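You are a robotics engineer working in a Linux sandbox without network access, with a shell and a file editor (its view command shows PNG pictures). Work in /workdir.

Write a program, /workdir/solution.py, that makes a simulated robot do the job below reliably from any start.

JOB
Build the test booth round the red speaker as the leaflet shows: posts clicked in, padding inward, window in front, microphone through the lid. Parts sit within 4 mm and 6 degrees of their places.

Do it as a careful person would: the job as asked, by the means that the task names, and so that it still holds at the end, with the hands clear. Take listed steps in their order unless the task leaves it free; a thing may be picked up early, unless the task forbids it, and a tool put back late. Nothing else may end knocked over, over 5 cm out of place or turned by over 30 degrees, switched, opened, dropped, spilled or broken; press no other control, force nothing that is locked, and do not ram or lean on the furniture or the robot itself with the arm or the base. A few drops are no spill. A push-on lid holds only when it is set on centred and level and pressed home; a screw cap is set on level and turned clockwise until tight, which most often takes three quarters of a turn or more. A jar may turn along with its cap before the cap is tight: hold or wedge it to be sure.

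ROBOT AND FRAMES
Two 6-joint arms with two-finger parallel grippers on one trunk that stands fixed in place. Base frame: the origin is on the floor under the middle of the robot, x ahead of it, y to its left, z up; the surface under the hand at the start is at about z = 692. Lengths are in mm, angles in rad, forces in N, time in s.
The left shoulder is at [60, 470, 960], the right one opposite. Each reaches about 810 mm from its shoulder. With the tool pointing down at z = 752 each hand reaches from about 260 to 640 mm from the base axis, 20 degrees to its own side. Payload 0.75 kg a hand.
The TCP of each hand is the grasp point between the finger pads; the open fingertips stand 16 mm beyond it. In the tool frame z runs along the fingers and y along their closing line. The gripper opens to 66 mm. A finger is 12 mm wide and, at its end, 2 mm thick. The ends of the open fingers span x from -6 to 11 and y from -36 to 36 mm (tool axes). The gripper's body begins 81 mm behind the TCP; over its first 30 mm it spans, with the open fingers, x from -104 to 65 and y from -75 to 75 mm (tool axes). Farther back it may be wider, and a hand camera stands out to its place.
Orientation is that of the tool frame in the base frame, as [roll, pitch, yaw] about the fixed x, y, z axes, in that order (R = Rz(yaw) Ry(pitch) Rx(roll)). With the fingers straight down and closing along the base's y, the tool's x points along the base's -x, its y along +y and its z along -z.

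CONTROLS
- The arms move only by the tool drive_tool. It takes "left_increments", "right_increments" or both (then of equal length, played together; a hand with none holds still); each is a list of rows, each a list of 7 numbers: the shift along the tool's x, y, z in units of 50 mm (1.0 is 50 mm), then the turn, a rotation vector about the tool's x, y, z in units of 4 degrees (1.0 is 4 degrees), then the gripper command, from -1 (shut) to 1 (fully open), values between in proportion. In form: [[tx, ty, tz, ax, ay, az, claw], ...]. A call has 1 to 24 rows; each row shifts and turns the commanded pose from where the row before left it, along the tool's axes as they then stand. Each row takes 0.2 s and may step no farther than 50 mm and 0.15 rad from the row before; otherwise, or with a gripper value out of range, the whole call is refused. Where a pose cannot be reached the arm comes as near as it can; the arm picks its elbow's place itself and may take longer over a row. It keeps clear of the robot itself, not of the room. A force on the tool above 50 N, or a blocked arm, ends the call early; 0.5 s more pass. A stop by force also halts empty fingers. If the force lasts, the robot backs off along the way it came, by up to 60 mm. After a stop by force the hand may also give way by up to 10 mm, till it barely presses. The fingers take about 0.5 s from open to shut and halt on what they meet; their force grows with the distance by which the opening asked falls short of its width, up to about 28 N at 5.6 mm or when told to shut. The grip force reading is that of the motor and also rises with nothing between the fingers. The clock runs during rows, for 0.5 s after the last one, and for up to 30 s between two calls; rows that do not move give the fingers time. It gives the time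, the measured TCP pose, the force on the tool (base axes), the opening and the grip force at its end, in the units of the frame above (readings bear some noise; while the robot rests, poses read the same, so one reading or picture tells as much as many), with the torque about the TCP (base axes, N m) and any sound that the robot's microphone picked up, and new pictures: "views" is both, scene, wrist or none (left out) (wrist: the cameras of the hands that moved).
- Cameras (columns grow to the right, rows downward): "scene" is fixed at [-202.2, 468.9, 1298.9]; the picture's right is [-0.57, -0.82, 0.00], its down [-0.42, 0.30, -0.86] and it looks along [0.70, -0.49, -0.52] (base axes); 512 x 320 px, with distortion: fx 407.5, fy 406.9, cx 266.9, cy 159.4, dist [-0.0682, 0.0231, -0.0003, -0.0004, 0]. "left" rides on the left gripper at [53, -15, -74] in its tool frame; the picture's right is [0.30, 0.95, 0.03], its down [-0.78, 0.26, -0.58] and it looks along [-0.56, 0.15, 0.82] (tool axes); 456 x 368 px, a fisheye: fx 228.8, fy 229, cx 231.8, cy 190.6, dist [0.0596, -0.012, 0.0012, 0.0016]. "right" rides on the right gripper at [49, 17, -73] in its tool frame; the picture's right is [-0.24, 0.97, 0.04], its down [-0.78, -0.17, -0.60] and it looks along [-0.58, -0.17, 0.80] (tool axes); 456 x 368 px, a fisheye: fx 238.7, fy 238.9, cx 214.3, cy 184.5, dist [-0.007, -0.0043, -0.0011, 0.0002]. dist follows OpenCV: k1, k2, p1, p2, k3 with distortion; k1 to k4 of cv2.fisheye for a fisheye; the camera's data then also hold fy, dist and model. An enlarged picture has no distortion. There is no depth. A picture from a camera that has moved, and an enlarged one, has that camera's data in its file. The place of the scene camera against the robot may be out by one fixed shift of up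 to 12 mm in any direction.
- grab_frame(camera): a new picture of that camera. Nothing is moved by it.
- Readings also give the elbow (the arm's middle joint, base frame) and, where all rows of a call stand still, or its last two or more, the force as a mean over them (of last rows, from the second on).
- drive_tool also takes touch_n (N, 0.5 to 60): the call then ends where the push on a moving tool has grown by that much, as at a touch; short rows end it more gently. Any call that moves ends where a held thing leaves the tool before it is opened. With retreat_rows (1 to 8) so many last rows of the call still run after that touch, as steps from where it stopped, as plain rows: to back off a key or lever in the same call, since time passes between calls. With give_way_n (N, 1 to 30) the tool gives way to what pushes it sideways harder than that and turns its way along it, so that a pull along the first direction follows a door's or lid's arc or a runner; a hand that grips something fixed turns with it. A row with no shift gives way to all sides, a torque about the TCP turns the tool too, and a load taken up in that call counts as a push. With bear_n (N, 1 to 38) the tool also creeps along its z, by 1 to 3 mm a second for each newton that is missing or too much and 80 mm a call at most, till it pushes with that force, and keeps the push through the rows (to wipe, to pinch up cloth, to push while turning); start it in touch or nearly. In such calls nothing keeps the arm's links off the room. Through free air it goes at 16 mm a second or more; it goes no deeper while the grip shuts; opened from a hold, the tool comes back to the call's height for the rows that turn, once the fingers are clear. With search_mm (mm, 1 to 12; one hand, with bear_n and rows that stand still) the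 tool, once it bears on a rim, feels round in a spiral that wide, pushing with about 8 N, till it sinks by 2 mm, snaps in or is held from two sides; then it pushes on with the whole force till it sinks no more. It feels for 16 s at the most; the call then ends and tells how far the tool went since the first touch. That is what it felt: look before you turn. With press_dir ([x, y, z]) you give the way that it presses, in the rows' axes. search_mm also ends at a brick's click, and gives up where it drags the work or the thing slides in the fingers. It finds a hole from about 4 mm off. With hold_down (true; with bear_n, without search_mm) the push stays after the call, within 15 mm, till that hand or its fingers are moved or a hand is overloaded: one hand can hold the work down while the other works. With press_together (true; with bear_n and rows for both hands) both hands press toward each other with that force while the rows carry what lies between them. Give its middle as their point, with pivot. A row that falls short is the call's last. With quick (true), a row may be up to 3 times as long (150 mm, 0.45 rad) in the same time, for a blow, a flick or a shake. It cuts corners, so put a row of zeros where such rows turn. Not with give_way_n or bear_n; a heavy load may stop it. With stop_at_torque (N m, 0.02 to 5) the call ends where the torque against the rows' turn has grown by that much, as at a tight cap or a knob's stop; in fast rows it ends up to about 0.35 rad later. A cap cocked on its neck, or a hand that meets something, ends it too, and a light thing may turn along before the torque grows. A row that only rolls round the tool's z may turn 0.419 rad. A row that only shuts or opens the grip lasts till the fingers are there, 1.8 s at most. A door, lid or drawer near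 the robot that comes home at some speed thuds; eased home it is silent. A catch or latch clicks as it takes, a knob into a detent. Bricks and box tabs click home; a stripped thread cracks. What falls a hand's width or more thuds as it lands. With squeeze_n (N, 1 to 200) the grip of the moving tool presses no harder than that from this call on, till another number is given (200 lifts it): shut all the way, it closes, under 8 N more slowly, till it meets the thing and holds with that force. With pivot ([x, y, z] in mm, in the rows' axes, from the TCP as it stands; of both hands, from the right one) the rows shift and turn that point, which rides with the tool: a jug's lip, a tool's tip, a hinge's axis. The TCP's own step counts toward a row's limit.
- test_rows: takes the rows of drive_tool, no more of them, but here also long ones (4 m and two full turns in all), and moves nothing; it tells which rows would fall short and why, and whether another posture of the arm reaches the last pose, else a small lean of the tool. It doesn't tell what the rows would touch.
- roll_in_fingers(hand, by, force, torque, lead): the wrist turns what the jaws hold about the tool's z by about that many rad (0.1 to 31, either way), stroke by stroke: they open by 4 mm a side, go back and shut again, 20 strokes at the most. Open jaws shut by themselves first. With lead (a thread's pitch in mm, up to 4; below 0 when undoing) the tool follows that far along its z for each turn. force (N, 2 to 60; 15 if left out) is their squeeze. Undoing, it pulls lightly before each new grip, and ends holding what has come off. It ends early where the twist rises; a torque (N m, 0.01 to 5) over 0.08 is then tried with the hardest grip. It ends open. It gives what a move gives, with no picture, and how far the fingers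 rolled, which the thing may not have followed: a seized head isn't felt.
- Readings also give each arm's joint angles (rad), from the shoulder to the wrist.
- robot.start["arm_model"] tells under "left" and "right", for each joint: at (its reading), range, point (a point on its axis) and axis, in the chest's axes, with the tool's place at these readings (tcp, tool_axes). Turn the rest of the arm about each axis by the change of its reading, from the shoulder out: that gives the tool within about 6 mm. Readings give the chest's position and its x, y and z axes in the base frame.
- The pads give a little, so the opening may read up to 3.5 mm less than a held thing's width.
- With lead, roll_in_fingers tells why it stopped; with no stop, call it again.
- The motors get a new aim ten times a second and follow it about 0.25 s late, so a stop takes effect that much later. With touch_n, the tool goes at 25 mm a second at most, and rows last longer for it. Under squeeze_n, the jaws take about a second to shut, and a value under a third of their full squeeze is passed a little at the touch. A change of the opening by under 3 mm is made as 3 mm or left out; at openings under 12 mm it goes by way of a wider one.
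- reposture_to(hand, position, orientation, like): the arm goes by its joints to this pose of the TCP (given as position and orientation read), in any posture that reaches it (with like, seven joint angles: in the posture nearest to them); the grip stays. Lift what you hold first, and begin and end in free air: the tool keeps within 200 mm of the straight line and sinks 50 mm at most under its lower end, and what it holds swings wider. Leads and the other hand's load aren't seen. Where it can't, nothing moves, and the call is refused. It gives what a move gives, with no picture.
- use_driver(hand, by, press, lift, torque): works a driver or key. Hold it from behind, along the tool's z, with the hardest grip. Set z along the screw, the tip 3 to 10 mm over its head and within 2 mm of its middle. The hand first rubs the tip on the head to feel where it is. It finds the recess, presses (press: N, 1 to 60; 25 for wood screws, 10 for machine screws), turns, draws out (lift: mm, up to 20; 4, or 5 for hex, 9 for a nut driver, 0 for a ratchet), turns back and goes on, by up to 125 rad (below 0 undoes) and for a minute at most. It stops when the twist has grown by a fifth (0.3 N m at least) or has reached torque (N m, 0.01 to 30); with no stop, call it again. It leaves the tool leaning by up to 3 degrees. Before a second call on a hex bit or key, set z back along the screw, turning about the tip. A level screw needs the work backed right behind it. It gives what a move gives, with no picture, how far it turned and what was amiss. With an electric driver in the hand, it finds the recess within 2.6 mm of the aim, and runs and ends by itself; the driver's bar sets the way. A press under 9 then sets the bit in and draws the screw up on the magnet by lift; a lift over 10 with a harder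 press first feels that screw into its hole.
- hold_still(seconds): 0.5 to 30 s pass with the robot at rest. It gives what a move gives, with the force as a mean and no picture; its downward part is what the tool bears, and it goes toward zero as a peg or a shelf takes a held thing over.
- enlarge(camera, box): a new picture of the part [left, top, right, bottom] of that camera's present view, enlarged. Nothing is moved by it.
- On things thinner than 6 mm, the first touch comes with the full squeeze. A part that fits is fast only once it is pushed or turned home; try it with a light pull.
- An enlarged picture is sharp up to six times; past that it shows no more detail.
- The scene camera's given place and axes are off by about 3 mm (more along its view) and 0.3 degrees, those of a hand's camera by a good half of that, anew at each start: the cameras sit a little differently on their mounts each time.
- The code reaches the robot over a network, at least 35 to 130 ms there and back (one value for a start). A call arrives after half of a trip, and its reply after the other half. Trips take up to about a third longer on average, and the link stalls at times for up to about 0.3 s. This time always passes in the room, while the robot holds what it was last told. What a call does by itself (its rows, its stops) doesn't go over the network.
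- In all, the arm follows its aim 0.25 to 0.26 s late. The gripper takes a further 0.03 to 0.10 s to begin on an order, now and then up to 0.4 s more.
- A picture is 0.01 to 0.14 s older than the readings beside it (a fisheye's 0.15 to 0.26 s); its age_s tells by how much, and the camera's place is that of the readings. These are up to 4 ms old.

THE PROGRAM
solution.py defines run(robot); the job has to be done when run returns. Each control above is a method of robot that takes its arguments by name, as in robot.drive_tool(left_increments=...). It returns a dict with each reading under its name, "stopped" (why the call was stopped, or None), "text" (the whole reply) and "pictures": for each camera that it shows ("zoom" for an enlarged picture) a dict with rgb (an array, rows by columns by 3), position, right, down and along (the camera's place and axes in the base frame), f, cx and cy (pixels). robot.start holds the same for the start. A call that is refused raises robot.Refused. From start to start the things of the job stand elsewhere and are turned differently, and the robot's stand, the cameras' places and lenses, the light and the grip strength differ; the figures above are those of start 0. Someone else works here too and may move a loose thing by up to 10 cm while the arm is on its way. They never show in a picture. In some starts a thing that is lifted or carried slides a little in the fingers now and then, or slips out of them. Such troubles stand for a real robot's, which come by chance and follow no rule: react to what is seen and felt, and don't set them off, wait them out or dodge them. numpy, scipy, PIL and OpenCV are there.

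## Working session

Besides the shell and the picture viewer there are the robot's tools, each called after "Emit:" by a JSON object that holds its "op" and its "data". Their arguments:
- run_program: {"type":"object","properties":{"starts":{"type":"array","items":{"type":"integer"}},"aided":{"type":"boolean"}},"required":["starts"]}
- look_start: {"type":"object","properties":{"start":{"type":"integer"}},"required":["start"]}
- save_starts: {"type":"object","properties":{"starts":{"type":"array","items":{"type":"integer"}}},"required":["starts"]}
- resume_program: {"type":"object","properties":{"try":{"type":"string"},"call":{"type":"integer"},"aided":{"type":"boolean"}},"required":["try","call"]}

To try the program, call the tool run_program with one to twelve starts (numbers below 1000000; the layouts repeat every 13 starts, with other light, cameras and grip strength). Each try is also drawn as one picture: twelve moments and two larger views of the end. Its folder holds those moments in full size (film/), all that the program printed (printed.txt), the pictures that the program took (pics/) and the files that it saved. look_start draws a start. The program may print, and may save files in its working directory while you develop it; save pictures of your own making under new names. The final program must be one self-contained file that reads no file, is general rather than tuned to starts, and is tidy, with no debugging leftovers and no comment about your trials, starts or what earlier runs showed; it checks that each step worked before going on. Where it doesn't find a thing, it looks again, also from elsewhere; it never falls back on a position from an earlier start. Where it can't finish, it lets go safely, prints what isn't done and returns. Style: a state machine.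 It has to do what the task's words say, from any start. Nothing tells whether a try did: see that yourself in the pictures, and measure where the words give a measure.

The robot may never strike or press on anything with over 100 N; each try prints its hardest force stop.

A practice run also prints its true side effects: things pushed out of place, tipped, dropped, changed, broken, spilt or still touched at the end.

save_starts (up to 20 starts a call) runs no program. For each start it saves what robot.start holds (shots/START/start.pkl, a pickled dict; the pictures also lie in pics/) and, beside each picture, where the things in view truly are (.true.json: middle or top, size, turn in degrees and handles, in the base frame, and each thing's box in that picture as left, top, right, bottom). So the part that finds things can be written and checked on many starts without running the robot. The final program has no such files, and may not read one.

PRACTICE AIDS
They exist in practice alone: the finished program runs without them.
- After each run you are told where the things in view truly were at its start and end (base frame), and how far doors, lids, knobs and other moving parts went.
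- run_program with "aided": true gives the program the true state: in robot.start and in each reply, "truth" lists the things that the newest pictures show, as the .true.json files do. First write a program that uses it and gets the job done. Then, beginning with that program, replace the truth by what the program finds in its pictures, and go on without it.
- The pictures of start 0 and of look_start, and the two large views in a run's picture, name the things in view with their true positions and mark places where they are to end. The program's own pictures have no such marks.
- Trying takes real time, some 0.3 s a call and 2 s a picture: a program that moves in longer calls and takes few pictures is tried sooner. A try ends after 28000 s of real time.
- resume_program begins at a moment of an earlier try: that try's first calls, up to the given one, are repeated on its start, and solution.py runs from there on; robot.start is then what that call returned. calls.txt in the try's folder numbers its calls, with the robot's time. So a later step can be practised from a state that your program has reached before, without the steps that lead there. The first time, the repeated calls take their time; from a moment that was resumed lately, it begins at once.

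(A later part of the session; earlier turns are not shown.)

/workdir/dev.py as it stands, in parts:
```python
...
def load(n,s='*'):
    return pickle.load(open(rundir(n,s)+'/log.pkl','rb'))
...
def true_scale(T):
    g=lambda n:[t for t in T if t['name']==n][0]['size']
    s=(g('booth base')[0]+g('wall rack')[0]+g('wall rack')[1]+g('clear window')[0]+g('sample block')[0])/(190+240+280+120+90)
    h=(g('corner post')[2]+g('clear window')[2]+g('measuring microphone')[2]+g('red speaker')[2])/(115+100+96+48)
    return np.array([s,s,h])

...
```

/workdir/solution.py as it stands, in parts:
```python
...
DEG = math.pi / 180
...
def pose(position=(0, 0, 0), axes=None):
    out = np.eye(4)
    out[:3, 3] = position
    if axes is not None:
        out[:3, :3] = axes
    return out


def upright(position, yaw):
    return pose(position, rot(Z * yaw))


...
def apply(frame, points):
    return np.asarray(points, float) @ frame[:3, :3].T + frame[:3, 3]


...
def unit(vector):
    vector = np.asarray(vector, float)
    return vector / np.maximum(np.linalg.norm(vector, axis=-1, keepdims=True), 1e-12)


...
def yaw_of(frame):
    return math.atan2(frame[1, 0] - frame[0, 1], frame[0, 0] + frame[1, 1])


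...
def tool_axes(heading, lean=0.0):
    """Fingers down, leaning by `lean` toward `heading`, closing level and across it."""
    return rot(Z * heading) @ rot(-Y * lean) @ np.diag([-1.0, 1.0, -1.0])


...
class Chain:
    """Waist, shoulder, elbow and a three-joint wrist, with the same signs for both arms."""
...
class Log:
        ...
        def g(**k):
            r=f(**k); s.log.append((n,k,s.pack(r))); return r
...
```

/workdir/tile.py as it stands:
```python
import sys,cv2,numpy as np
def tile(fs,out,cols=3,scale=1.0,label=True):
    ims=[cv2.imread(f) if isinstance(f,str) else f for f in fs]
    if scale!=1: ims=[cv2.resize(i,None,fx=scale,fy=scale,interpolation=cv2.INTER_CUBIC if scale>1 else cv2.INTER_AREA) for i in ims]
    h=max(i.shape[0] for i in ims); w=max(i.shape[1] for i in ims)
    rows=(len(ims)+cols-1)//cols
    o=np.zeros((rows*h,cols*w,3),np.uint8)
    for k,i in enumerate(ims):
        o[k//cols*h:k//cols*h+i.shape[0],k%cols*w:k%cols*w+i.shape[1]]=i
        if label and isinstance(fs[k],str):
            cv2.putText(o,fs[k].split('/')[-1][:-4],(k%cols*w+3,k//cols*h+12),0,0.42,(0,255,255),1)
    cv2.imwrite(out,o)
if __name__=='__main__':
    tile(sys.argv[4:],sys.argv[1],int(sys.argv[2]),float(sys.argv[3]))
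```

```bash
cd /workdir
cat > exp/reach.py <<'E'
import sys; sys.path.insert(0,'/workdir')
from dev import *
L=pickle.load(open('layouts.pkl','rb')); s0=pickle.load(open('shots/0/start.pkl','rb'))
CH={s:Chain(s0['arm_model'][s],pose([0,0,960])) for s in('left','right')}
def slack(ch,T):
    # mm by which the pose could lie farther out
    u=unit((T[:3,3]-T[:3,2]*200-ch.shoulder)*[1,1,0]); w=T[:3,3]-T[:3,2]*200-ch.shoulder
    z=w[2]; rmax=np.sqrt(605**2-z*z) if z>92 else 302.4+np.sqrt(300**2-(z-46)**2)
    m=rmax-np.hypot(*w[:2])
    return m
def sl(ch,p,hd,ln,lift): return min(slack(ch,pose(p+Z*z,tool_axes(hd,ln))) for z in (0,lift))
for k,T in L.items():
    sc=true_scale(T); g=lambda n:sorted([t for t in T if t['name']==n],key=lambda t:t['centre'][0])
    r=g('wall rack')[0]; R=upright([*r['centre'][:2],r['foot_top_z'][0]],(r['yaw']+90)*DEG); b=g('booth base')[0]; B=upright([*b['centre'][:2],b['foot_top_z'][1]],b['yaw']*DEG)
    print('layout',k,b['centre'],b['yaw'])
    opts=[(ln*DEG,o) for ln in range(-45,46,5) for o in (-35,-17,0,17,35)]
    for s,ch in CH.items():
        def tab(W,lift): return np.array([sl(ch,apply(W,sc*[o,0,100]),yaw_of(W),ln,lift) for ln,o in opts])
        pick=[tab(R@upright(sc*[x,50,3.6],np.pi/2),135) for x in(-100,-34,32,98)]
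        put=[tab(B@upright([0,0,0],i*np.pi/2)@pose(sc*[0,-66,0]),115) for i in range(4)]
        line='  %-5s pick %s put %s  win %d walls %s'%(s,[int(p.max()) for p in pick],[int(p.max()) for p in put],np.minimum(pick[0],put[0]).max(),[[int(np.minimum(p,u).max()) for p in pick[1:]] for u in put[1:]])
        def tp(W): return np.array([max(sl(ch,W[:3,3],yaw_of(W)+i*np.pi/2,ln*DEG,40) for i in range(4)) for ln in range(0,56,5)])
        line+=' posts %s %s'%([int(tp(R@pose(sc*[x,-75,100])).max()) for x in(-100,-34,32,98)],[int(tp(B@pose(sc*[*c*66,75])).max()) for c in CORNERS])
        print(line)
E
python3 exp/reach.py
```

```text
layout 0 [424.0, -31.0, 704.0] -170.0
  left  pick [373, 321, 266, 211] put [88, 156, -27, 89]  win 88 walls [[112, 92, 72], [-27, -27, -27], [89, 89, 89]] posts [283, 243, 198, 150] [113, 187, 84, 23]
  right pick [-7, -46, -88, -133] put [93, 171, 189, 64]  win -80 walls [[-55, -88, -133], [-46, -88, -133], [-46, -88, -133]] posts [57, 13, -33, -72] [42, 123, 207, 130]
layout 1 [413.0, -289.0, 722.0] -42.0
  left  pick [159, 104, 48, -8] put [-119, -252, -61, -133]  win -119 walls [[-252, -252, -252], [-61, -61, -61], [-133, -138, -150]] posts [87, 38, -4, -41] [-80, -182, -129, -18]
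  right pick [149, 115, 77, 34] put [282, 310, 161, 379]  win 149 walls [[115, 77, 34], [76, 64, 34], [76, 58, 34]] posts [232, 191, 146, 97] [422, 339, 253, 309]
layout 2 [494.0, -63.0, 717.0] 12.0
  left  pick [296, 236, 177, 116] put [-93, 17, 25, 87]  win -93 walls [[17, 17, 17], [25, 25, 25], [59, 39, 8]] posts [238, 186, 150, 113] [19, -44, 49, 125]
  right pick [-58, -98, -140, -185] put [176, 7, 94, 125]  win -58 walls [[-98, -140, -185], [-140, -163, -185], [-98, -140, -185]] posts [15, -29, -76, -121] [211, 112, 38, 122]
layout 3 [515.0, 8.0, 706.0] 81.0
  left  pick [334, 279, 224, 167] put [-21, 118, 86, 31]  win -21 walls [[118, 118, 118], [72, 57, 39], [31, 21, 4]] posts [256, 212, 164, 121] [-25, 53, 139, 47]
  right pick [-77, -122, -168, -216] put [25, -38, 108, 71]  win -77 walls [[-171, -194, -217], [-150, -176, -216], [-122, -168, -216]] posts [-22, -61, -98, -138] [43, -33, 42, 132]
layout 4 [421.0, -214.0, 755.0] -7.0
  left  pick [268, 215, 158, 98] put [-168, -102, -44, -9]  win -168 walls [[-102, -102, -102], [-44, -44, -44], [-37, -51, -75]] posts [177, 136, 90, 39] [-57, -142, -51, 47]
  right pick [74, 25, -26, -81] put [306, 169, 187, 295]  win 74 walls [[25, -26, -81], [-10, -37, -81], [25, -26, -81]] posts [166, 110, 71, 28] [348, 272, 166, 269]
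layout 5 [523.0, -84.0, 789.0] -177.0
  left  pick [143, 82, 21, -39] put [-7, 21, -117, -66]  win -7 walls [[-9, -44, -94], [-117, -117, -124], [-66, -66, -66]] posts [211, 167, 120, 70] [-5, 88, -1, -83]
  right pick [-76, -105, -137, -174] put [48, 109, 140, -3]  win -151 walls [[-109, -137, -174], [-105, -137, -174], [-105, -137, -174]] posts [46, 13, -24, -64] [33, 106, 205, 117]
layout 6 [467.0, -157.0, 820.0] 18.0
  left  pick [244, 209, 169, 124] put [-224, -47, -106, -8]  win -224 walls [[-47, -47, -47], [-106, -106, -106], [-53, -69, -87]] posts [173, 147, 114, 77] [-36, -71, 36, 78]
  right pick [2, -50, -103, -158] put [226, 13, 169, 132]  win 2 walls [[-50, -103, -158], [-80, -117, -158], [-50, -103, -158]] posts [133, 90, 44, -3] [311, 199, 151, 246]
layout 7 [561.0, -121.0, 801.0] -162.0
  left  pick [257, 205, 150, 91] put [-95, -20, -226, -83]  win -95 walls [[-52, -69, -86], [-226, -226, -226], [-83, -83, -83]] posts [183, 144, 99, 49] [-5, 62, -60, -116]
  right pick [-5, -59, -115, -173] put [90, 47, 143, -85]  win -122 walls [[-61, -115, -173], [-59, -115, -173], [-85, -115, -173]] posts [105, 64, 17, -31] [55, 169, 228, 100]
layout 8 [323.0, 27.0, 701.0] 106.0
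  left  pick [426, 368, 310, 251] put [219, 156, 262, 39]  win 219 walls [[156, 156, 156], [202, 179, 152], [39, 39, 39]] posts [358, 312, 263, 219] [145, 247, 297, 182]
  right pick [-37, -68, -102, -140] put [90, 83, 191, 187]  win -37 walls [[-104, -120, -140], [-69, -102, -140], [-68, -102, -140]] posts [39, 4, -35, -76] [133, 42, 135, 204]
layout 9 [428.0, -227.0, 730.0] 170.0
  left  pick [274, 251, 219, 181] put [-50, -25, -159, -114]  win -50 walls [[-49, -61, -71], [-159, -159, -159], [-114, -114, -114]] posts [153, 136, 112, 81] [-82, 11, -78, -161]
  right pick [167, 117, 64, 10] put [198, 301, 308, 188]  win 59 walls [[89, 56, 10], [117, 64, 10], [117, 64, 10]] posts [232, 199, 160, 116] [166, 263, 331, 265]
layout 10 [473.0, -73.0, 797.0] 162.0
  left  pick [211, 145, 78, 12] put [63, 27, -31, -98]  win 63 walls [[4, -27, -71], [-31, -55, -87], [-98, -98, -98]] posts [192, 147, 106, 60] [34, 139, 36, -51]
  right pick [-100, -145, -194, -245] put [-15, 178, 116, 93]  win -140 walls [[-147, -194, -245], [-145, -194, -245], [-145, -194, -245]] posts [15, -35, -88, -129] [69, 143, 258, 164]
layout 11 [482.0, -227.0, 783.0] -84.0
  left  pick [155, 102, 48, -7] put [-58, -241, -121, -125]  win -74 walls [[-241, -241, -241], [-121, -121, -121], [-125, -125, -125]] posts [110, 64, 16, -21] [13, -93, -151, -53]
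  right pick [42, 0, -45, -93] put [188, 269, 68, 199]  win 39 walls [[0, -45, -93], [0, -45, -93], [-44, -66, -95]] posts [140, 91, 51, 14] [262, 341, 233, 174]
layout 12 [523.0, -202.0, 785.0] 88.0
  left  pick [196, 134, 71, 7] put [-157, -92, -63, -211]  win -157 walls [[-92, -92, -92], [-72, -91, -119], [-211, -211, -211]] posts [154, 100, 56, 15] [-183, -95, 3, -96]
  right pick [26, -14, -59, -107] put [43, 127, 171, 221]  win 26 walls [[-83, -101, -130], [-27, -59, -107], [-14, -59, -107]] posts [141, 93, 42, -6] [184, 102, 186, 289]
```

```bash
cd /workdir && ls && wc -l src/* dev.py exp/* && cat src/a_geom.py src/b_picture.py
```

```text
cal2.pkl
dev.py
exp
layouts.pkl
pics
runs
shots
show_true.py
solution.py
src
start0
tile.py
v
   76 src/a_geom.py
   54 src/b_picture.py
  168 src/c_shapes.py
  260 src/d_fit.py
   69 src/e_chain.py
   54 dev.py
   16 exp/a4.py
   17 exp/a5.py
   21 exp/a6.py
   19 exp/a7.py
   53 exp/bundle.py
   20 exp/cal.py
   27 exp/e2.py
   40 exp/e3.py
   32 exp/e4.py
   17 exp/e5.py
   14 exp/e6.py
   17 exp/err.py
   43 exp/err2.py
   20 exp/lay.py
   52 exp/lib0.py
   24 exp/pnp0.py
   24 exp/reach.py
   27 exp/t1.py
 1164 total
import math

import cv2
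import numpy as np
from scipy.linalg import block_diag
from scipy.spatial import ConvexHull
from scipy.spatial.transform import Rotation

X, Y, Z = np.eye(3)
DEG = math.pi / 180


# ---------------------------------------------------------------- geometry

def rot(vector):
    return cv2.Rodrigues(np.asarray(vector, float))[0]


def rotvec(matrix):
    return Rotation.from_matrix(matrix).as_rotvec()


def pose(position=(0, 0, 0), axes=None):
    out = np.eye(4)
    out[:3, 3] = position
    if axes is not None:
        out[:3, :3] = axes
    return out


def upright(position, yaw):
    return pose(position, rot(Z * yaw))


def inv(frame):
    return pose(-frame[:3, :3].T @ frame[:3, 3], frame[:3, :3].T)


def apply(frame, points):
    return np.asarray(points, float) @ frame[:3, :3].T + frame[:3, 3]


def shifted(frame, by):
    return pose(frame[:3, 3] + by, frame[:3, :3])


def unit(vector):
    vector = np.asarray(vector, float)
    return vector / np.maximum(np.linalg.norm(vector, axis=-1, keepdims=True), 1e-12)


def norm(vector):
    return float(np.linalg.norm(vector))


def wrap(angle, period=2 * math.pi):
    return (angle + period / 2) % period - period / 2


def yaw_of(frame):
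    return math.atan2(frame[1, 0] - frame[0, 1], frame[0, 0] + frame[1, 1])


def tilt_of(frame):
    return math.acos(np.clip(frame[2, 2], -1, 1))


def between(a, b, share):
    turn = rotvec(a[:3, :3].T @ b[:3, :3])
    return pose(a[:3, 3] + share * (b[:3, 3] - a[:3, 3]), a[:3, :3] @ rot(turn * share))


def tool_axes(heading, lean=0.0):
    """Fingers down, leaning by `lean` toward `heading`, closing level and across it."""
    return rot(Z * heading) @ rot(-Y * lean) @ np.diag([-1.0, 1.0, -1.0])


# ---------------------------------------------------------------- pictures

class Picture:
    """A camera picture with its lens and the camera's place as it was read."""

    def __init__(self, data):
        self.rgb = np.asarray(data["rgb"], np.float32)
        self.size = np.array(self.rgb.shape[1::-1])
        self.f = np.array([data["f"], data.get("fy", data["f"])], float)
        self.centre = np.array([data["cx"], data["cy"]], float) - 0.5
        self.fisheye = data.get("model") == "fisheye"
        self.dist = np.asarray(data.get("dist", np.zeros(5)), float)
        u, _, vt = np.linalg.svd(np.array([data["right"], data["down"], data["along"]], float).T)
        self.frame = pose(data["position"], u @ vt)

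    def project(self, points):
        """Pixels of points given in the camera's frame."""
        k = self.dist
        flat, depth = points[..., :2], points[..., 2:]
        if self.fisheye:
            radius = np.maximum(np.linalg.norm(flat, axis=-1, keepdims=True), 1e-9)
            angle = np.arctan2(radius, depth)
            a2 = np.minimum(angle, 1.4) ** 2
            flat = flat / radius * angle * (1 + a2 * (k[0] + a2 * (k[1] + a2 * (k[2] + a2 * k[3]))))
        else:
            flat = flat / np.maximum(depth, 1.0)
            if k.any():
                r2 = np.minimum((flat ** 2).sum(-1, keepdims=True), 1.5)
                skew = np.array([k[3], k[2]])
                flat = flat * (1 + r2 * (k[0] + r2 * (k[1] + r2 * k[4])) + 2 * (flat @ skew)[..., None]) + r2 * skew
        return flat * self.f + self.centre

    def rays(self, pixels):
        """Unit rays, in the camera's frame, through pixels."""
        pixels = np.asarray(pixels, float)
        matrix = np.array([[self.f[0], 0, self.centre[0]], [0, self.f[1], self.centre[1]], [0, 0, 1]])
        straighten = cv2.fisheye.undistortPoints if self.fisheye else cv2.undistortPoints
        flat = straighten(np.ascontiguousarray(pixels.reshape(-1, 1, 2)), matrix, self.dist).reshape(pixels.shape)
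        return unit(np.concatenate([flat, np.ones_like(flat[..., :1])], -1))

    def inside(self, pixels, border=3):
        return np.all((pixels > border) & (pixels < self.size - 1 - border), axis=-1)

    def slopes(self, blur):
        """Change of log colour along columns and rows, scaled so that a sharp step gives its height."""
        smooth = cv2.GaussianBlur(np.log(self.rgb + 12), (0, 0), blur)
        gain = 2.5 * math.hypot(blur, 0.9) / 8
        return cv2.Sobel(smooth, -1, 1, 0, scale=gain), cv2.Sobel(smooth, -1, 0, 1, scale=gain)


def sample(image, pixels, border=cv2.BORDER_REPLICATE):
    return cv2.remap(image, np.asarray(pixels, np.float32), None, cv2.INTER_LINEAR, borderMode=border)
```

```bash
cd /workdir && cat src/c_shapes.py src/d_fit.py
```

```text
# ---------------------------------------------------------------- shapes of the parts
# Proportions of the kit. Its true size is these times a width and a height factor found in the pictures.

BASE_HALF, BASE_HIGH, BASE_SIDE = 95.0, 24.0, 22.7
SOCKET_AT, SOCKET_HALF = 66.1, 7.4
POCKET_HALF, POCKET_DEEP = (45.9, 28.85), 5.0
BLOCK_HALF, BLOCK_HIGH = (44.8, 27.8), 14.5
SPEAKER_RADIUS, SPEAKER_HIGH = 24.8, 48.0
POST_HALF, POST_CORE, POST_SLOT, POST_HIGH = 9.9, 4.72, 3.26, 101.7
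PEG_HALF, PEG_LONG = 6.5, 13.0
WALL_HALF, WALL_THICK, WALL_HIGH = 59.6, 4.8, 100.0
PAD_HALF, PAD_THICK, PAD_FOOT, PAD_TOP = 48.0, 12.0, 24.0, 86.0
LID_HALF, LID_HIGH, COLLAR_RADIUS, COLLAR_TOP, BORE_RADIUS = 80.35, 10.6, 16.8, 34.4, 7.5
MIC_RADIUS, MIC_HIGH, STEM_RADIUS, STEM_LONG = 10.9, 96.2, 6.1, 46.2
CAP_RADIUS, CAP_FOOT = 9.0, 92.0
RACK_HALF, RACK_HIGH, RACK_FLOOR = (140.25, 120.2), 25.7, 3.6
BOARD_HIGH = 7.0

CORNERS = np.array([(-1, -1), (1, -1), (1, 1), (-1, 1)], float)

# How log colour changes from outside an edge to inside it; ANY takes every change.
ANY = (0.0, 0.0, 0.0)
DARK = (-0.45, -0.4, -0.3)
LIGHT = (0.4, 0.4, 0.35)
GREEN = (-1.0, 1.1, -0.15)
RED = (0.9, -0.8, -0.1)
ORANGE = (1.0, -0.3, -0.5)


class Shape:
    """Edges to look for and convex solids that hide them. z is up."""

    def __init__(self):
        self.edges = []     # ends, normals of the two faces, their widths, tints as outline and as crease
        self.drums = []     # radius, foot, top, tint
        self.solids = []    # corner points, plane normals, plane offsets

    def edge(self, a, b, first, second, widths, outline, crease):
        self.edges.append(np.concatenate([a, b, first, second, widths, outline, crease]).astype(float))

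    def solid(self, points):
        points = np.asarray(points, float)
        planes = np.unique(ConvexHull(points).equations.round(6), axis=0)
        self.solids.append((points, planes[:, :3], -planes[:, 3]))

    def cuboid(self, low, high):
        self.solid([(x, y, z) for x in (low[0], high[0]) for y in (low[1], high[1]) for z in (low[2], high[2])])

    def rim(self, outline, z, up, widths, tint, crease, hole=False):
        """Level edges round an anticlockwise outline, at its top (up = 1) or its foot (up = -1)."""
        for a, b in zip(outline, np.roll(outline, -1, 0)):
            side = unit([b[1] - a[1], a[0] - b[0], 0]) * (-1 if hole else 1)
            self.edge([*a, z], [*b, z], Z * up, side, widths, tint, crease)

    def prism(self, outline, foot, top, tint, crease=ANY, footed=True, across=20.0):
        """Edges of an upright prism on an anticlockwise outline."""
        outline = np.asarray(outline, float)
        self.rim(outline, top, 1, (across, top - foot), tint, crease)
        if footed:
            self.rim(outline, foot, -1, (across, top - foot), tint, crease)
        for before, here, after in zip(np.roll(outline, 1, 0), outline, np.roll(outline, -1, 0)):
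            a, b = here - before, after - here
            if a[0] * b[1] - a[1] * b[0] > 0:
                self.edge([*here, foot], [*here, top], unit([a[1], -a[0], 0]), unit([b[1], -b[0], 0]),
                          (norm(a), norm(b)), tint, ANY)

    def box(self, half, foot, top, tint, crease=ANY, footed=True):
        self.prism(CORNERS * half, foot, top, tint, crease, footed, 2 * min(half))
        self.cuboid((-half[0], -half[1], foot), (*half, top))

    def drum(self, radius, foot, top, tint, crease=ANY, footed=True, topped=True):
        if topped:
            self.rim(circle(radius), top, 1, (radius, top - foot), tint, crease)
        if footed:
            self.rim(circle(radius), foot, -1, (radius, top - foot), tint, crease)
        self.drums.append((radius, foot, top, tint))
        self.solid([(*p, z) for p in circle(radius * 0.99, 12) for z in (foot, top)])


def circle(radius, sides=24):
    angles = np.arange(sides) * 2 * math.pi / sides
    return np.stack([np.cos(angles), np.sin(angles)], 1) * radius * (1.006 if sides == 24 else 1)


def base_shape():
    """Origin in the middle of the top face, x along the pocket."""
    shape = Shape()
    shape.prism(CORNERS * BASE_HALF, -BASE_SIDE, 0, DARK, LIGHT)
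    for corner in CORNERS:
        shape.rim(corner * SOCKET_AT + CORNERS * SOCKET_HALF, 0, 1, (20, 60), LIGHT, LIGHT, hole=True)
    shape.rim(CORNERS * POCKET_HALF, 0, 1, (20, POCKET_DEEP), -np.array(ORANGE), LIGHT, hole=True)
    for sign in (-1, 1):
        shape.cuboid((sign * POCKET_HALF[0], -BASE_HALF, -BASE_HIGH), (sign * BASE_HALF, BASE_HALF, 0))
        shape.cuboid((-BASE_HALF, sign * POCKET_HALF[1], -BASE_HIGH), (BASE_HALF, sign * BASE_HALF, 0))
    return shape


def block_shape():
    shape = Shape()
    shape.box(BLOCK_HALF, 0, BLOCK_HIGH, ANY)
    return shape


def speaker_shape():
    shape = Shape()
    shape.drum(SPEAKER_RADIUS, 0, SPEAKER_HIGH, RED)
    return shape


def post_shape():
    """Origin at the shoulder above the peg."""
    shape = Shape()
    h, c, s = POST_HALF, POST_CORE, POST_SLOT
    quarter = np.array([(h, -s), (c, -s), (c, s), (h, s), (h, h)])
    shape.prism(np.concatenate([quarter @ rot(Z * k * math.pi / 2)[:2, :2].T for k in range(4)]),
                0, POST_HIGH, ANY, across=h - s)
    shape.cuboid((-c, -c, 0), (c, c, POST_HIGH))
    for corner in CORNERS:
        shape.cuboid((*corner * s, 0), (*corner * h, POST_HIGH))
    return shape


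def pane_shape(padded):
    """Origin in the middle of the lower edge, x along it, the padding toward +y."""
    shape = Shape()
    half = (WALL_HALF, WALL_THICK / 2)
    if padded:
        shape.box(half, 0, WALL_HIGH, GREEN)
        shape.cuboid((-PAD_HALF - 1, half[1], PAD_FOOT - 1), (PAD_HALF + 1, half[1] + PAD_THICK + 1, PAD_TOP + 1))
    else:
        shape.prism(CORNERS * half, 0, WALL_HIGH, ANY, across=WALL_THICK)
    return shape


def lid_shape():
    shape = Shape()
    shape.box((LID_HALF, LID_HALF), 0, LID_HIGH, GREEN, LIGHT)
    shape.drum(COLLAR_RADIUS, LID_HIGH, COLLAR_TOP, DARK)
    shape.rim(circle(BORE_RADIUS), COLLAR_TOP, 1, (9, 60), LIGHT, LIGHT, hole=True)
    return shape


def microphone_shape():
    """Origin at the tip of the stem."""
    shape = Shape()
    shape.drum(STEM_RADIUS, 0, STEM_LONG, ANY, topped=False)
    shape.drum(MIC_RADIUS, STEM_LONG, CAP_FOOT, ANY, topped=False)
    shape.rim(circle(CAP_RADIUS), MIC_HIGH, 1, (CAP_RADIUS, 60), ANY, ANY)
    return shape


def slab_shape(high):
    """The rack or the board: origin in the middle of the top face, x along the row of posts."""
    shape = Shape()
    shape.box(RACK_HALF, -high, 0, ANY)
    return shape


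def finger_shape(opening):
    """What the two fingers may hide, in the tool frame."""
    shape = Shape()
    for sign in (-1, 1):
        shape.solid([(x, sign * (opening / 2 + y), z) for z, xs, ys in
                     ((19, (-9, 9), (-2, 5)), (-12, (-18, 19), (-2, 15)), (-62, (-36, 36), (-2, 30)))
                     for x in xs for y in ys])
    return shape


# ---------------------------------------------------------------- fitting shapes to pictures

class Node:
    """A frame that may carry a shape. `local` is its place on its parent, counted from `seat` (kit units)."""

    def __init__(self, name, shape=None, local=None, parent=None, seat=(0, 0, 0), scaled=True):
        self.name, self.shape, self.parent, self.scaled = name, shape, parent, scaled
        self.local = np.eye(4) if local is None else local
        self.seat = np.asarray(seat, float)

    def world(self, scale):
        own = shifted(self.local, self.seat * scale)
        return own if self.parent is None else self.parent.world(scale) @ own

    def hangs_on(self, node):
        return self is node or (self.parent is not None and self.parent.hangs_on(node))


class Marks:
    """Points on the edges that one camera can see, each in the frame of its own part."""

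    def __init__(self, picture, camera, parts, screens, scale, spacing):
        self.picture, self.camera, self.parts = picture, camera, parts
        to_camera = inv(camera.world(scale))
        rows = [np.zeros((0, 14))]
        for index, part in enumerate(parts):
            found = self._facing(part.shape, to_camera @ part.world(scale), scale, spacing)
            rows.append(np.column_stack([found, np.full(len(found), index)]))
        self._keep(np.concatenate(rows))
        points = self.in_camera(scale)
        shown = (points[:, 2] > 20) & picture.inside(picture.project(points))
        self._keep(self.rows[shown])
        self._keep(self.rows[~hidden(points[shown], to_camera, [*parts, *screens], scale)])

    def _keep(self, rows):
        self.rows = rows
        self.points, self.tangents, self.outward, self.tints = (rows[:, k:k + 3] for k in (0, 3, 6, 9))
        self.edge, self.owner = rows[:, 12].astype(int), rows[:, 13].astype(int)

    def _facing(self, shape, to_camera, scale, spacing):
        eye = inv(to_camera)[:3, 3]
        edges = list(shape.edges)
        for radius, foot, top, tint in shape.drums:
            gap = math.hypot(eye[0], eye[1]) / scale[0]
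            for sign in (-1, 1) if gap > 1.2 * radius else ():
                angle = math.atan2(eye[1], eye[0]) + sign * math.acos(radius / gap)
                out = np.array([math.cos(angle), math.sin(angle), 0])
                toward = unit(eye * (1, 1, 0) / scale[0] - out * radius)
                edges.append(np.concatenate([out * radius + Z * foot, out * radius + Z * top, toward,
                                             unit(out - 0.01 * toward), (99, 99), tint, tint]))
        edges = np.array(edges)
        a, b = edges[:, :3], edges[:, 3:6]
        focal = self.picture.f[0]
        sweep = np.linalg.norm(unit(a * scale - eye) - unit(b * scale - eye), axis=1) * focal
        counts = np.where(sweep > 3, np.clip(np.round(sweep / spacing), 1, 60), 0).astype(int)
        number = np.repeat(np.arange(len(edges)), counts)
        share = (np.arange(len(number)) - np.repeat(np.cumsum(counts) - counts, counts) + 0.5) / counts[number]
        e = edges[number]
        points = e[:, :3] + share[:, None] * (e[:, 3:6] - e[:, :3])
        sight = eye - points * scale
        spread = focal / (sight ** 2).sum(1)
        first = (sight * e[:, 6:9]).sum(1) * e[:, 12] * spread
        second = (sight * e[:, 9:12]).sum(1) * e[:, 13] * spread
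        crease = (first > 0) & (second > 0)
        clear = np.where(crease, np.minimum(first, second) > 3, np.maximum(first, second) > 0)
        outward = np.where((first > 0)[:, None], e[:, 9:12], e[:, 6:9])
        outward = np.where(crease[:, None], outward, outward + np.where(
            (np.maximum(first, second) < 20)[:, None], e[:, 6:9] + e[:, 9:12], 0))
        tints = np.where(crease[:, None], e[:, 17:20], e[:, 14:17])
        return np.column_stack([points, unit(e[:, 3:6] - e[:, :3]), outward, tints, number])[clear]

    def in_camera(self, scale, offsets=0.0):
        to_camera = inv(self.camera.world(scale))
        points = self.points * scale + offsets
        for index, part in enumerate(self.parts):
            own = self.owner == index
            points[own] = apply(to_camera @ part.world(scale), points[own])
        return points

    def in_picture(self, scale):
        """Pixels of the marks and the unit normals that point out of their edges."""
        project = self.picture.project
        pixels = project(self.in_camera(scale))
        along = unit(project(self.in_camera(scale, 0.2 * self.tangents)) - pixels)
        normals = along[:, ::-1] * (1, -1)
        out = project(self.in_camera(scale, 0.2 * self.outward)) - pixels
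        return pixels, normals * np.where((out * normals).sum(1) < 0, -1, 1)[:, None]


def hidden(points, to_camera, nodes, scale):
    """Which points, given in a camera's frame, lie behind a solid of these nodes."""
    out = np.zeros(len(points), bool)
    for node in nodes:
        size = scale if node.scaled else 1.0
        to_node = inv(to_camera @ node.world(scale))
        eye = to_node[:3, 3] / size
        rays = apply(to_node, points) / size - eye
        for _, normals, offsets in node.shape.solids:
            speed = rays @ normals.T
            speed[np.abs(speed) < 1e-9] = 1e-9
            reach = (offsets - 0.06 - normals @ eye) / speed
            enter = np.where(speed < 0, reach, 0).max(1, initial=0)
            leave = np.where(speed > 0, reach, 1).min(1, initial=1)
            out |= enter < leave
    return out


def strength(steps, tints):
    """0 to 1: how much colour steps (inside less outside) look like edges of these tints."""
    size = np.sqrt(np.einsum("...k,...k->...", steps, steps))
    signed = np.einsum("...k,...k->...", steps, tints)
    value = np.maximum(np.where(np.any(tints != 0, axis=-1), signed, 0.6 * size) - 0.02, 0)
    return value / (value + 0.12)


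class Fit:
    """Moves loose frames, and the kit's scale if asked, until the shapes' edges lie on those in the pictures.

    `loose` maps each frame to the spread expected of it: three shifts (mm) and three turns (degrees)
    along its own axes, or a covariance of these."""

    def __init__(self, scale, loose, scale_spread=(0, 0)):
        self.scale, self.nodes, self.views = np.array(scale, float), list(loose), []
        blocks = [np.diag(np.square(s)) if np.ndim(s) == 1 else s for s in [*loose.values(), scale_spread]]
        values, vectors = np.linalg.eigh(block_diag(*blocks))
        self.basis = vectors[:, values > 1e-12] * np.sqrt(values[values > 1e-12])
        self.start = [node.local.copy() for node in self.nodes], self.scale.copy()
        self.state = np.zeros(self.basis.shape[1])
        self.covariance = np.eye(len(self.state))
        self.support, self.seen = {}, {}

    def view(self, picture, camera, parts, screens=()):
        self.views.append((picture, camera, list(parts), [s for s in screens if s not in parts]))
        return self

    def set(self, state):
        self.state = state
        change = self.basis @ state
        for k, (node, start) in enumerate(zip(self.nodes, self.start[0])):
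            node.local = start @ pose(change[6 * k:6 * k + 3], rot(change[6 * k + 3:6 * k + 6] * DEG))
        self.scale = self.start[1] * (1 + change[[-2, -2, -1]])

    def undo(self):
        self.set(0 * self.state)

    def spread_of(self, node):
        rows = self.basis[6 * self.nodes.index(node):][:6]
        return rows @ self.covariance @ rows.T

    def _marks(self, spacing):
        return [m for m in (Marks(*view, self.scale, spacing) for view in self.views) if len(m.rows)]

    def _linear(self, marks):
        """Pixels, normals and the pixels' change with the state, over all views."""
        here = [m.in_picture(self.scale) for m in marks]
        pixels, normals = (np.concatenate(column) for column in zip(*here))
        state, slopes = self.state, []
        for step in np.eye(len(state)) * 1e-3:
            self.set(state + step)
            slopes.append(np.concatenate([m.picture.project(m.in_camera(self.scale)) for m in marks]) - pixels)
        self.set(state)
        return pixels, normals, np.stack(slopes, -1) * 1e3

    def search(self, tries=900, seed=0):
        """Coarse match: draws states from the expected spread and narrows in on the best."""
        random = np.random.default_rng(seed)
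        marks = self._marks(16)
        if not marks:
            return self
        total = sum(len(m.rows) for m in marks)
        for m in marks:
            m._keep(m.rows[random.permutation(len(m.rows))[:math.ceil(len(m.rows) * 160 / total)]])
        pixels, normals, slopes = self._linear(marks)
        gains, ways = np.linalg.eigh(np.einsum("nik,nil->kl", slopes, slopes) / len(pixels))
        gains = np.sqrt(np.maximum(gains, 1e-9))
        ends = np.cumsum([0] + [len(m.rows) for m in marks])
        normals = normals.astype(np.float32)

        def merit(states, blur):
            places = (pixels[:, None] + np.einsum("nik,ck->nci", slopes, states, optimize=True)).astype(np.float32)
            score = 0
            for m, a, b in zip(marks, ends, ends[1:]):
                across, down = (sample(s, places[a:b], cv2.BORDER_CONSTANT) for s in m.picture.slopes(blur))
                steps = -(across * normals[a:b, None, :1] + down * normals[a:b, None, 1:])
                along = across * normals[a:b, None, 1:] - down * normals[a:b, None, :1]
                power = np.einsum("nck,nck->nc", steps, steps)
                aligned = power / (power + 3 * np.einsum("nck,nck->nc", along, along) + 1e-6)
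                score = score + (strength(steps, m.tints[:, None].astype(np.float32)) * aligned).sum(0)
            return score / len(pixels) - 0.004 * (((states + self.state) @ ways) ** 2 * np.minimum(gains / 3, 1)).sum(1)

        states = random.normal(size=(3 * tries, len(gains))) * np.where(gains > gains.max() / 8, 1.15, 0.4) @ ways.T
        states[0] = 0
        blur = float(np.clip(gains.max() / 5, 1.5, 7))
        while True:
            best = states[np.argsort(-merit(states, blur))[:tries // 30]]
            if blur <= 1.0:
                break
            scatter = np.minimum(0.9 * blur / gains, 0.5) * random.uniform(0.2, 1.2, (tries, 1))
            states = np.concatenate([best, np.resize(best, scatter.shape) + random.normal(size=scatter.shape) * scatter @ ways.T])
            blur = max(1.0, blur * 0.68)
        self.set(self.state + best[0])
        return self

    def refine(self, reaches=(6, 3, 2)):
        """Fine match: least squares on the edge found beside each mark, with a shrinking reach in pixels."""
        for reach in reaches:
            marks = self._marks(7)
            self.support, self.seen = {}, {}
            if not marks:
                return self
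            pixels, normals, slopes = self._linear(marks)
            ends = np.cumsum([0] + [len(m.rows) for m in marks])
            found = [edges_beside(m.picture, pixels[a:b], normals[a:b], m.tints, reach)
                     for m, a, b in zip(marks, ends, ends[1:])]
            offsets, trust = (np.concatenate(column) for column in zip(*found))
            group = np.unique(np.concatenate([(k * 50 + m.owner) * 1000 + m.edge for k, m in enumerate(marks)]),
                              return_inverse=True)[1]
            rates = np.einsum("ni,nik->nk", normals, slopes)
            step = np.zeros(len(self.state))
            for width in np.geomspace(reach, max(0.6, reach / 4), 5):
                weights = trust / (1 + ((offsets - rates @ step) / width) ** 2) ** 2
                weights = weights / (0.3 + 0.05 * np.bincount(group, weights)[group])
                normal = rates.T @ (rates * weights[:, None]) + np.eye(len(step))
                step = np.linalg.solve(normal, rates.T @ (weights * offsets) - self.state)
            self.set(self.state + step)
            self.covariance = np.linalg.inv(normal)
        self.misses = offsets - rates @ step
        self.agreed = (np.abs(self.misses) < 1.1) & (trust > 0.15)
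        self.marks = marks
        for m, a, b in zip(marks, ends, ends[1:]):
            for index, part in enumerate(m.parts):
                self.seen[part] = self.seen.get(part, 0) + int((m.owner == index).sum())
                self.support[part] = self.support.get(part, 0) + int(self.agreed[a:b][m.owner == index].sum())
        return self

    def match(self, *parts):
        """Share of the parts' visible edges that the pictures confirm; low where little of them is in view."""
        parts = parts or list(self.seen)
        return sum(self.support.get(p, 0) for p in parts) / max(sum(self.seen.get(p, 0) for p in parts), 16)


def edges_beside(picture, pixels, normals, tints, reach):
    """Distance along each normal to the likeliest edge, and that edge's strength."""
    span = np.arange(-reach - 3, reach + 3.1, 0.5)
    line = pixels[:, None] + span[None, :, None] * normals[:, None]
    along = (normals[:, ::-1] * (1, -1))[:, None]
    profile = sum(sample(picture.rgb, line + along * k) for k in (-2, -1, 0, 1, 2)) / 5
    logs = np.log(profile + 12)
    score = strength(1.25 * (logs[:, :-4] - logs[:, 4:]), tints[:, None])
    peak = (score[:, 4:-4] >= score[:, 3:-5]) & (score[:, 4:-4] >= score[:, 5:-3])
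    score = score[:, 4:-4] * peak
    best = np.argmax(score * np.exp(-0.5 * (span[6:-6] / reach) ** 2), 1)
    rows = np.arange(len(pixels))[:, None]
    near = best[:, None] + 6 + np.arange(-4, 5)
    rise = profile[rows, near - 1] - profile[rows, near + 1]
    rise = np.einsum("nsk,nk->ns", rise, rise[:, 3:6].sum(1))
    rise = np.maximum(rise - 0.4 * rise[:, 3:6].max(1, keepdims=True), 0) + 1e-9
    return (rise * span[near]).sum(1) / rise.sum(1), score[rows[:, 0], best]
```

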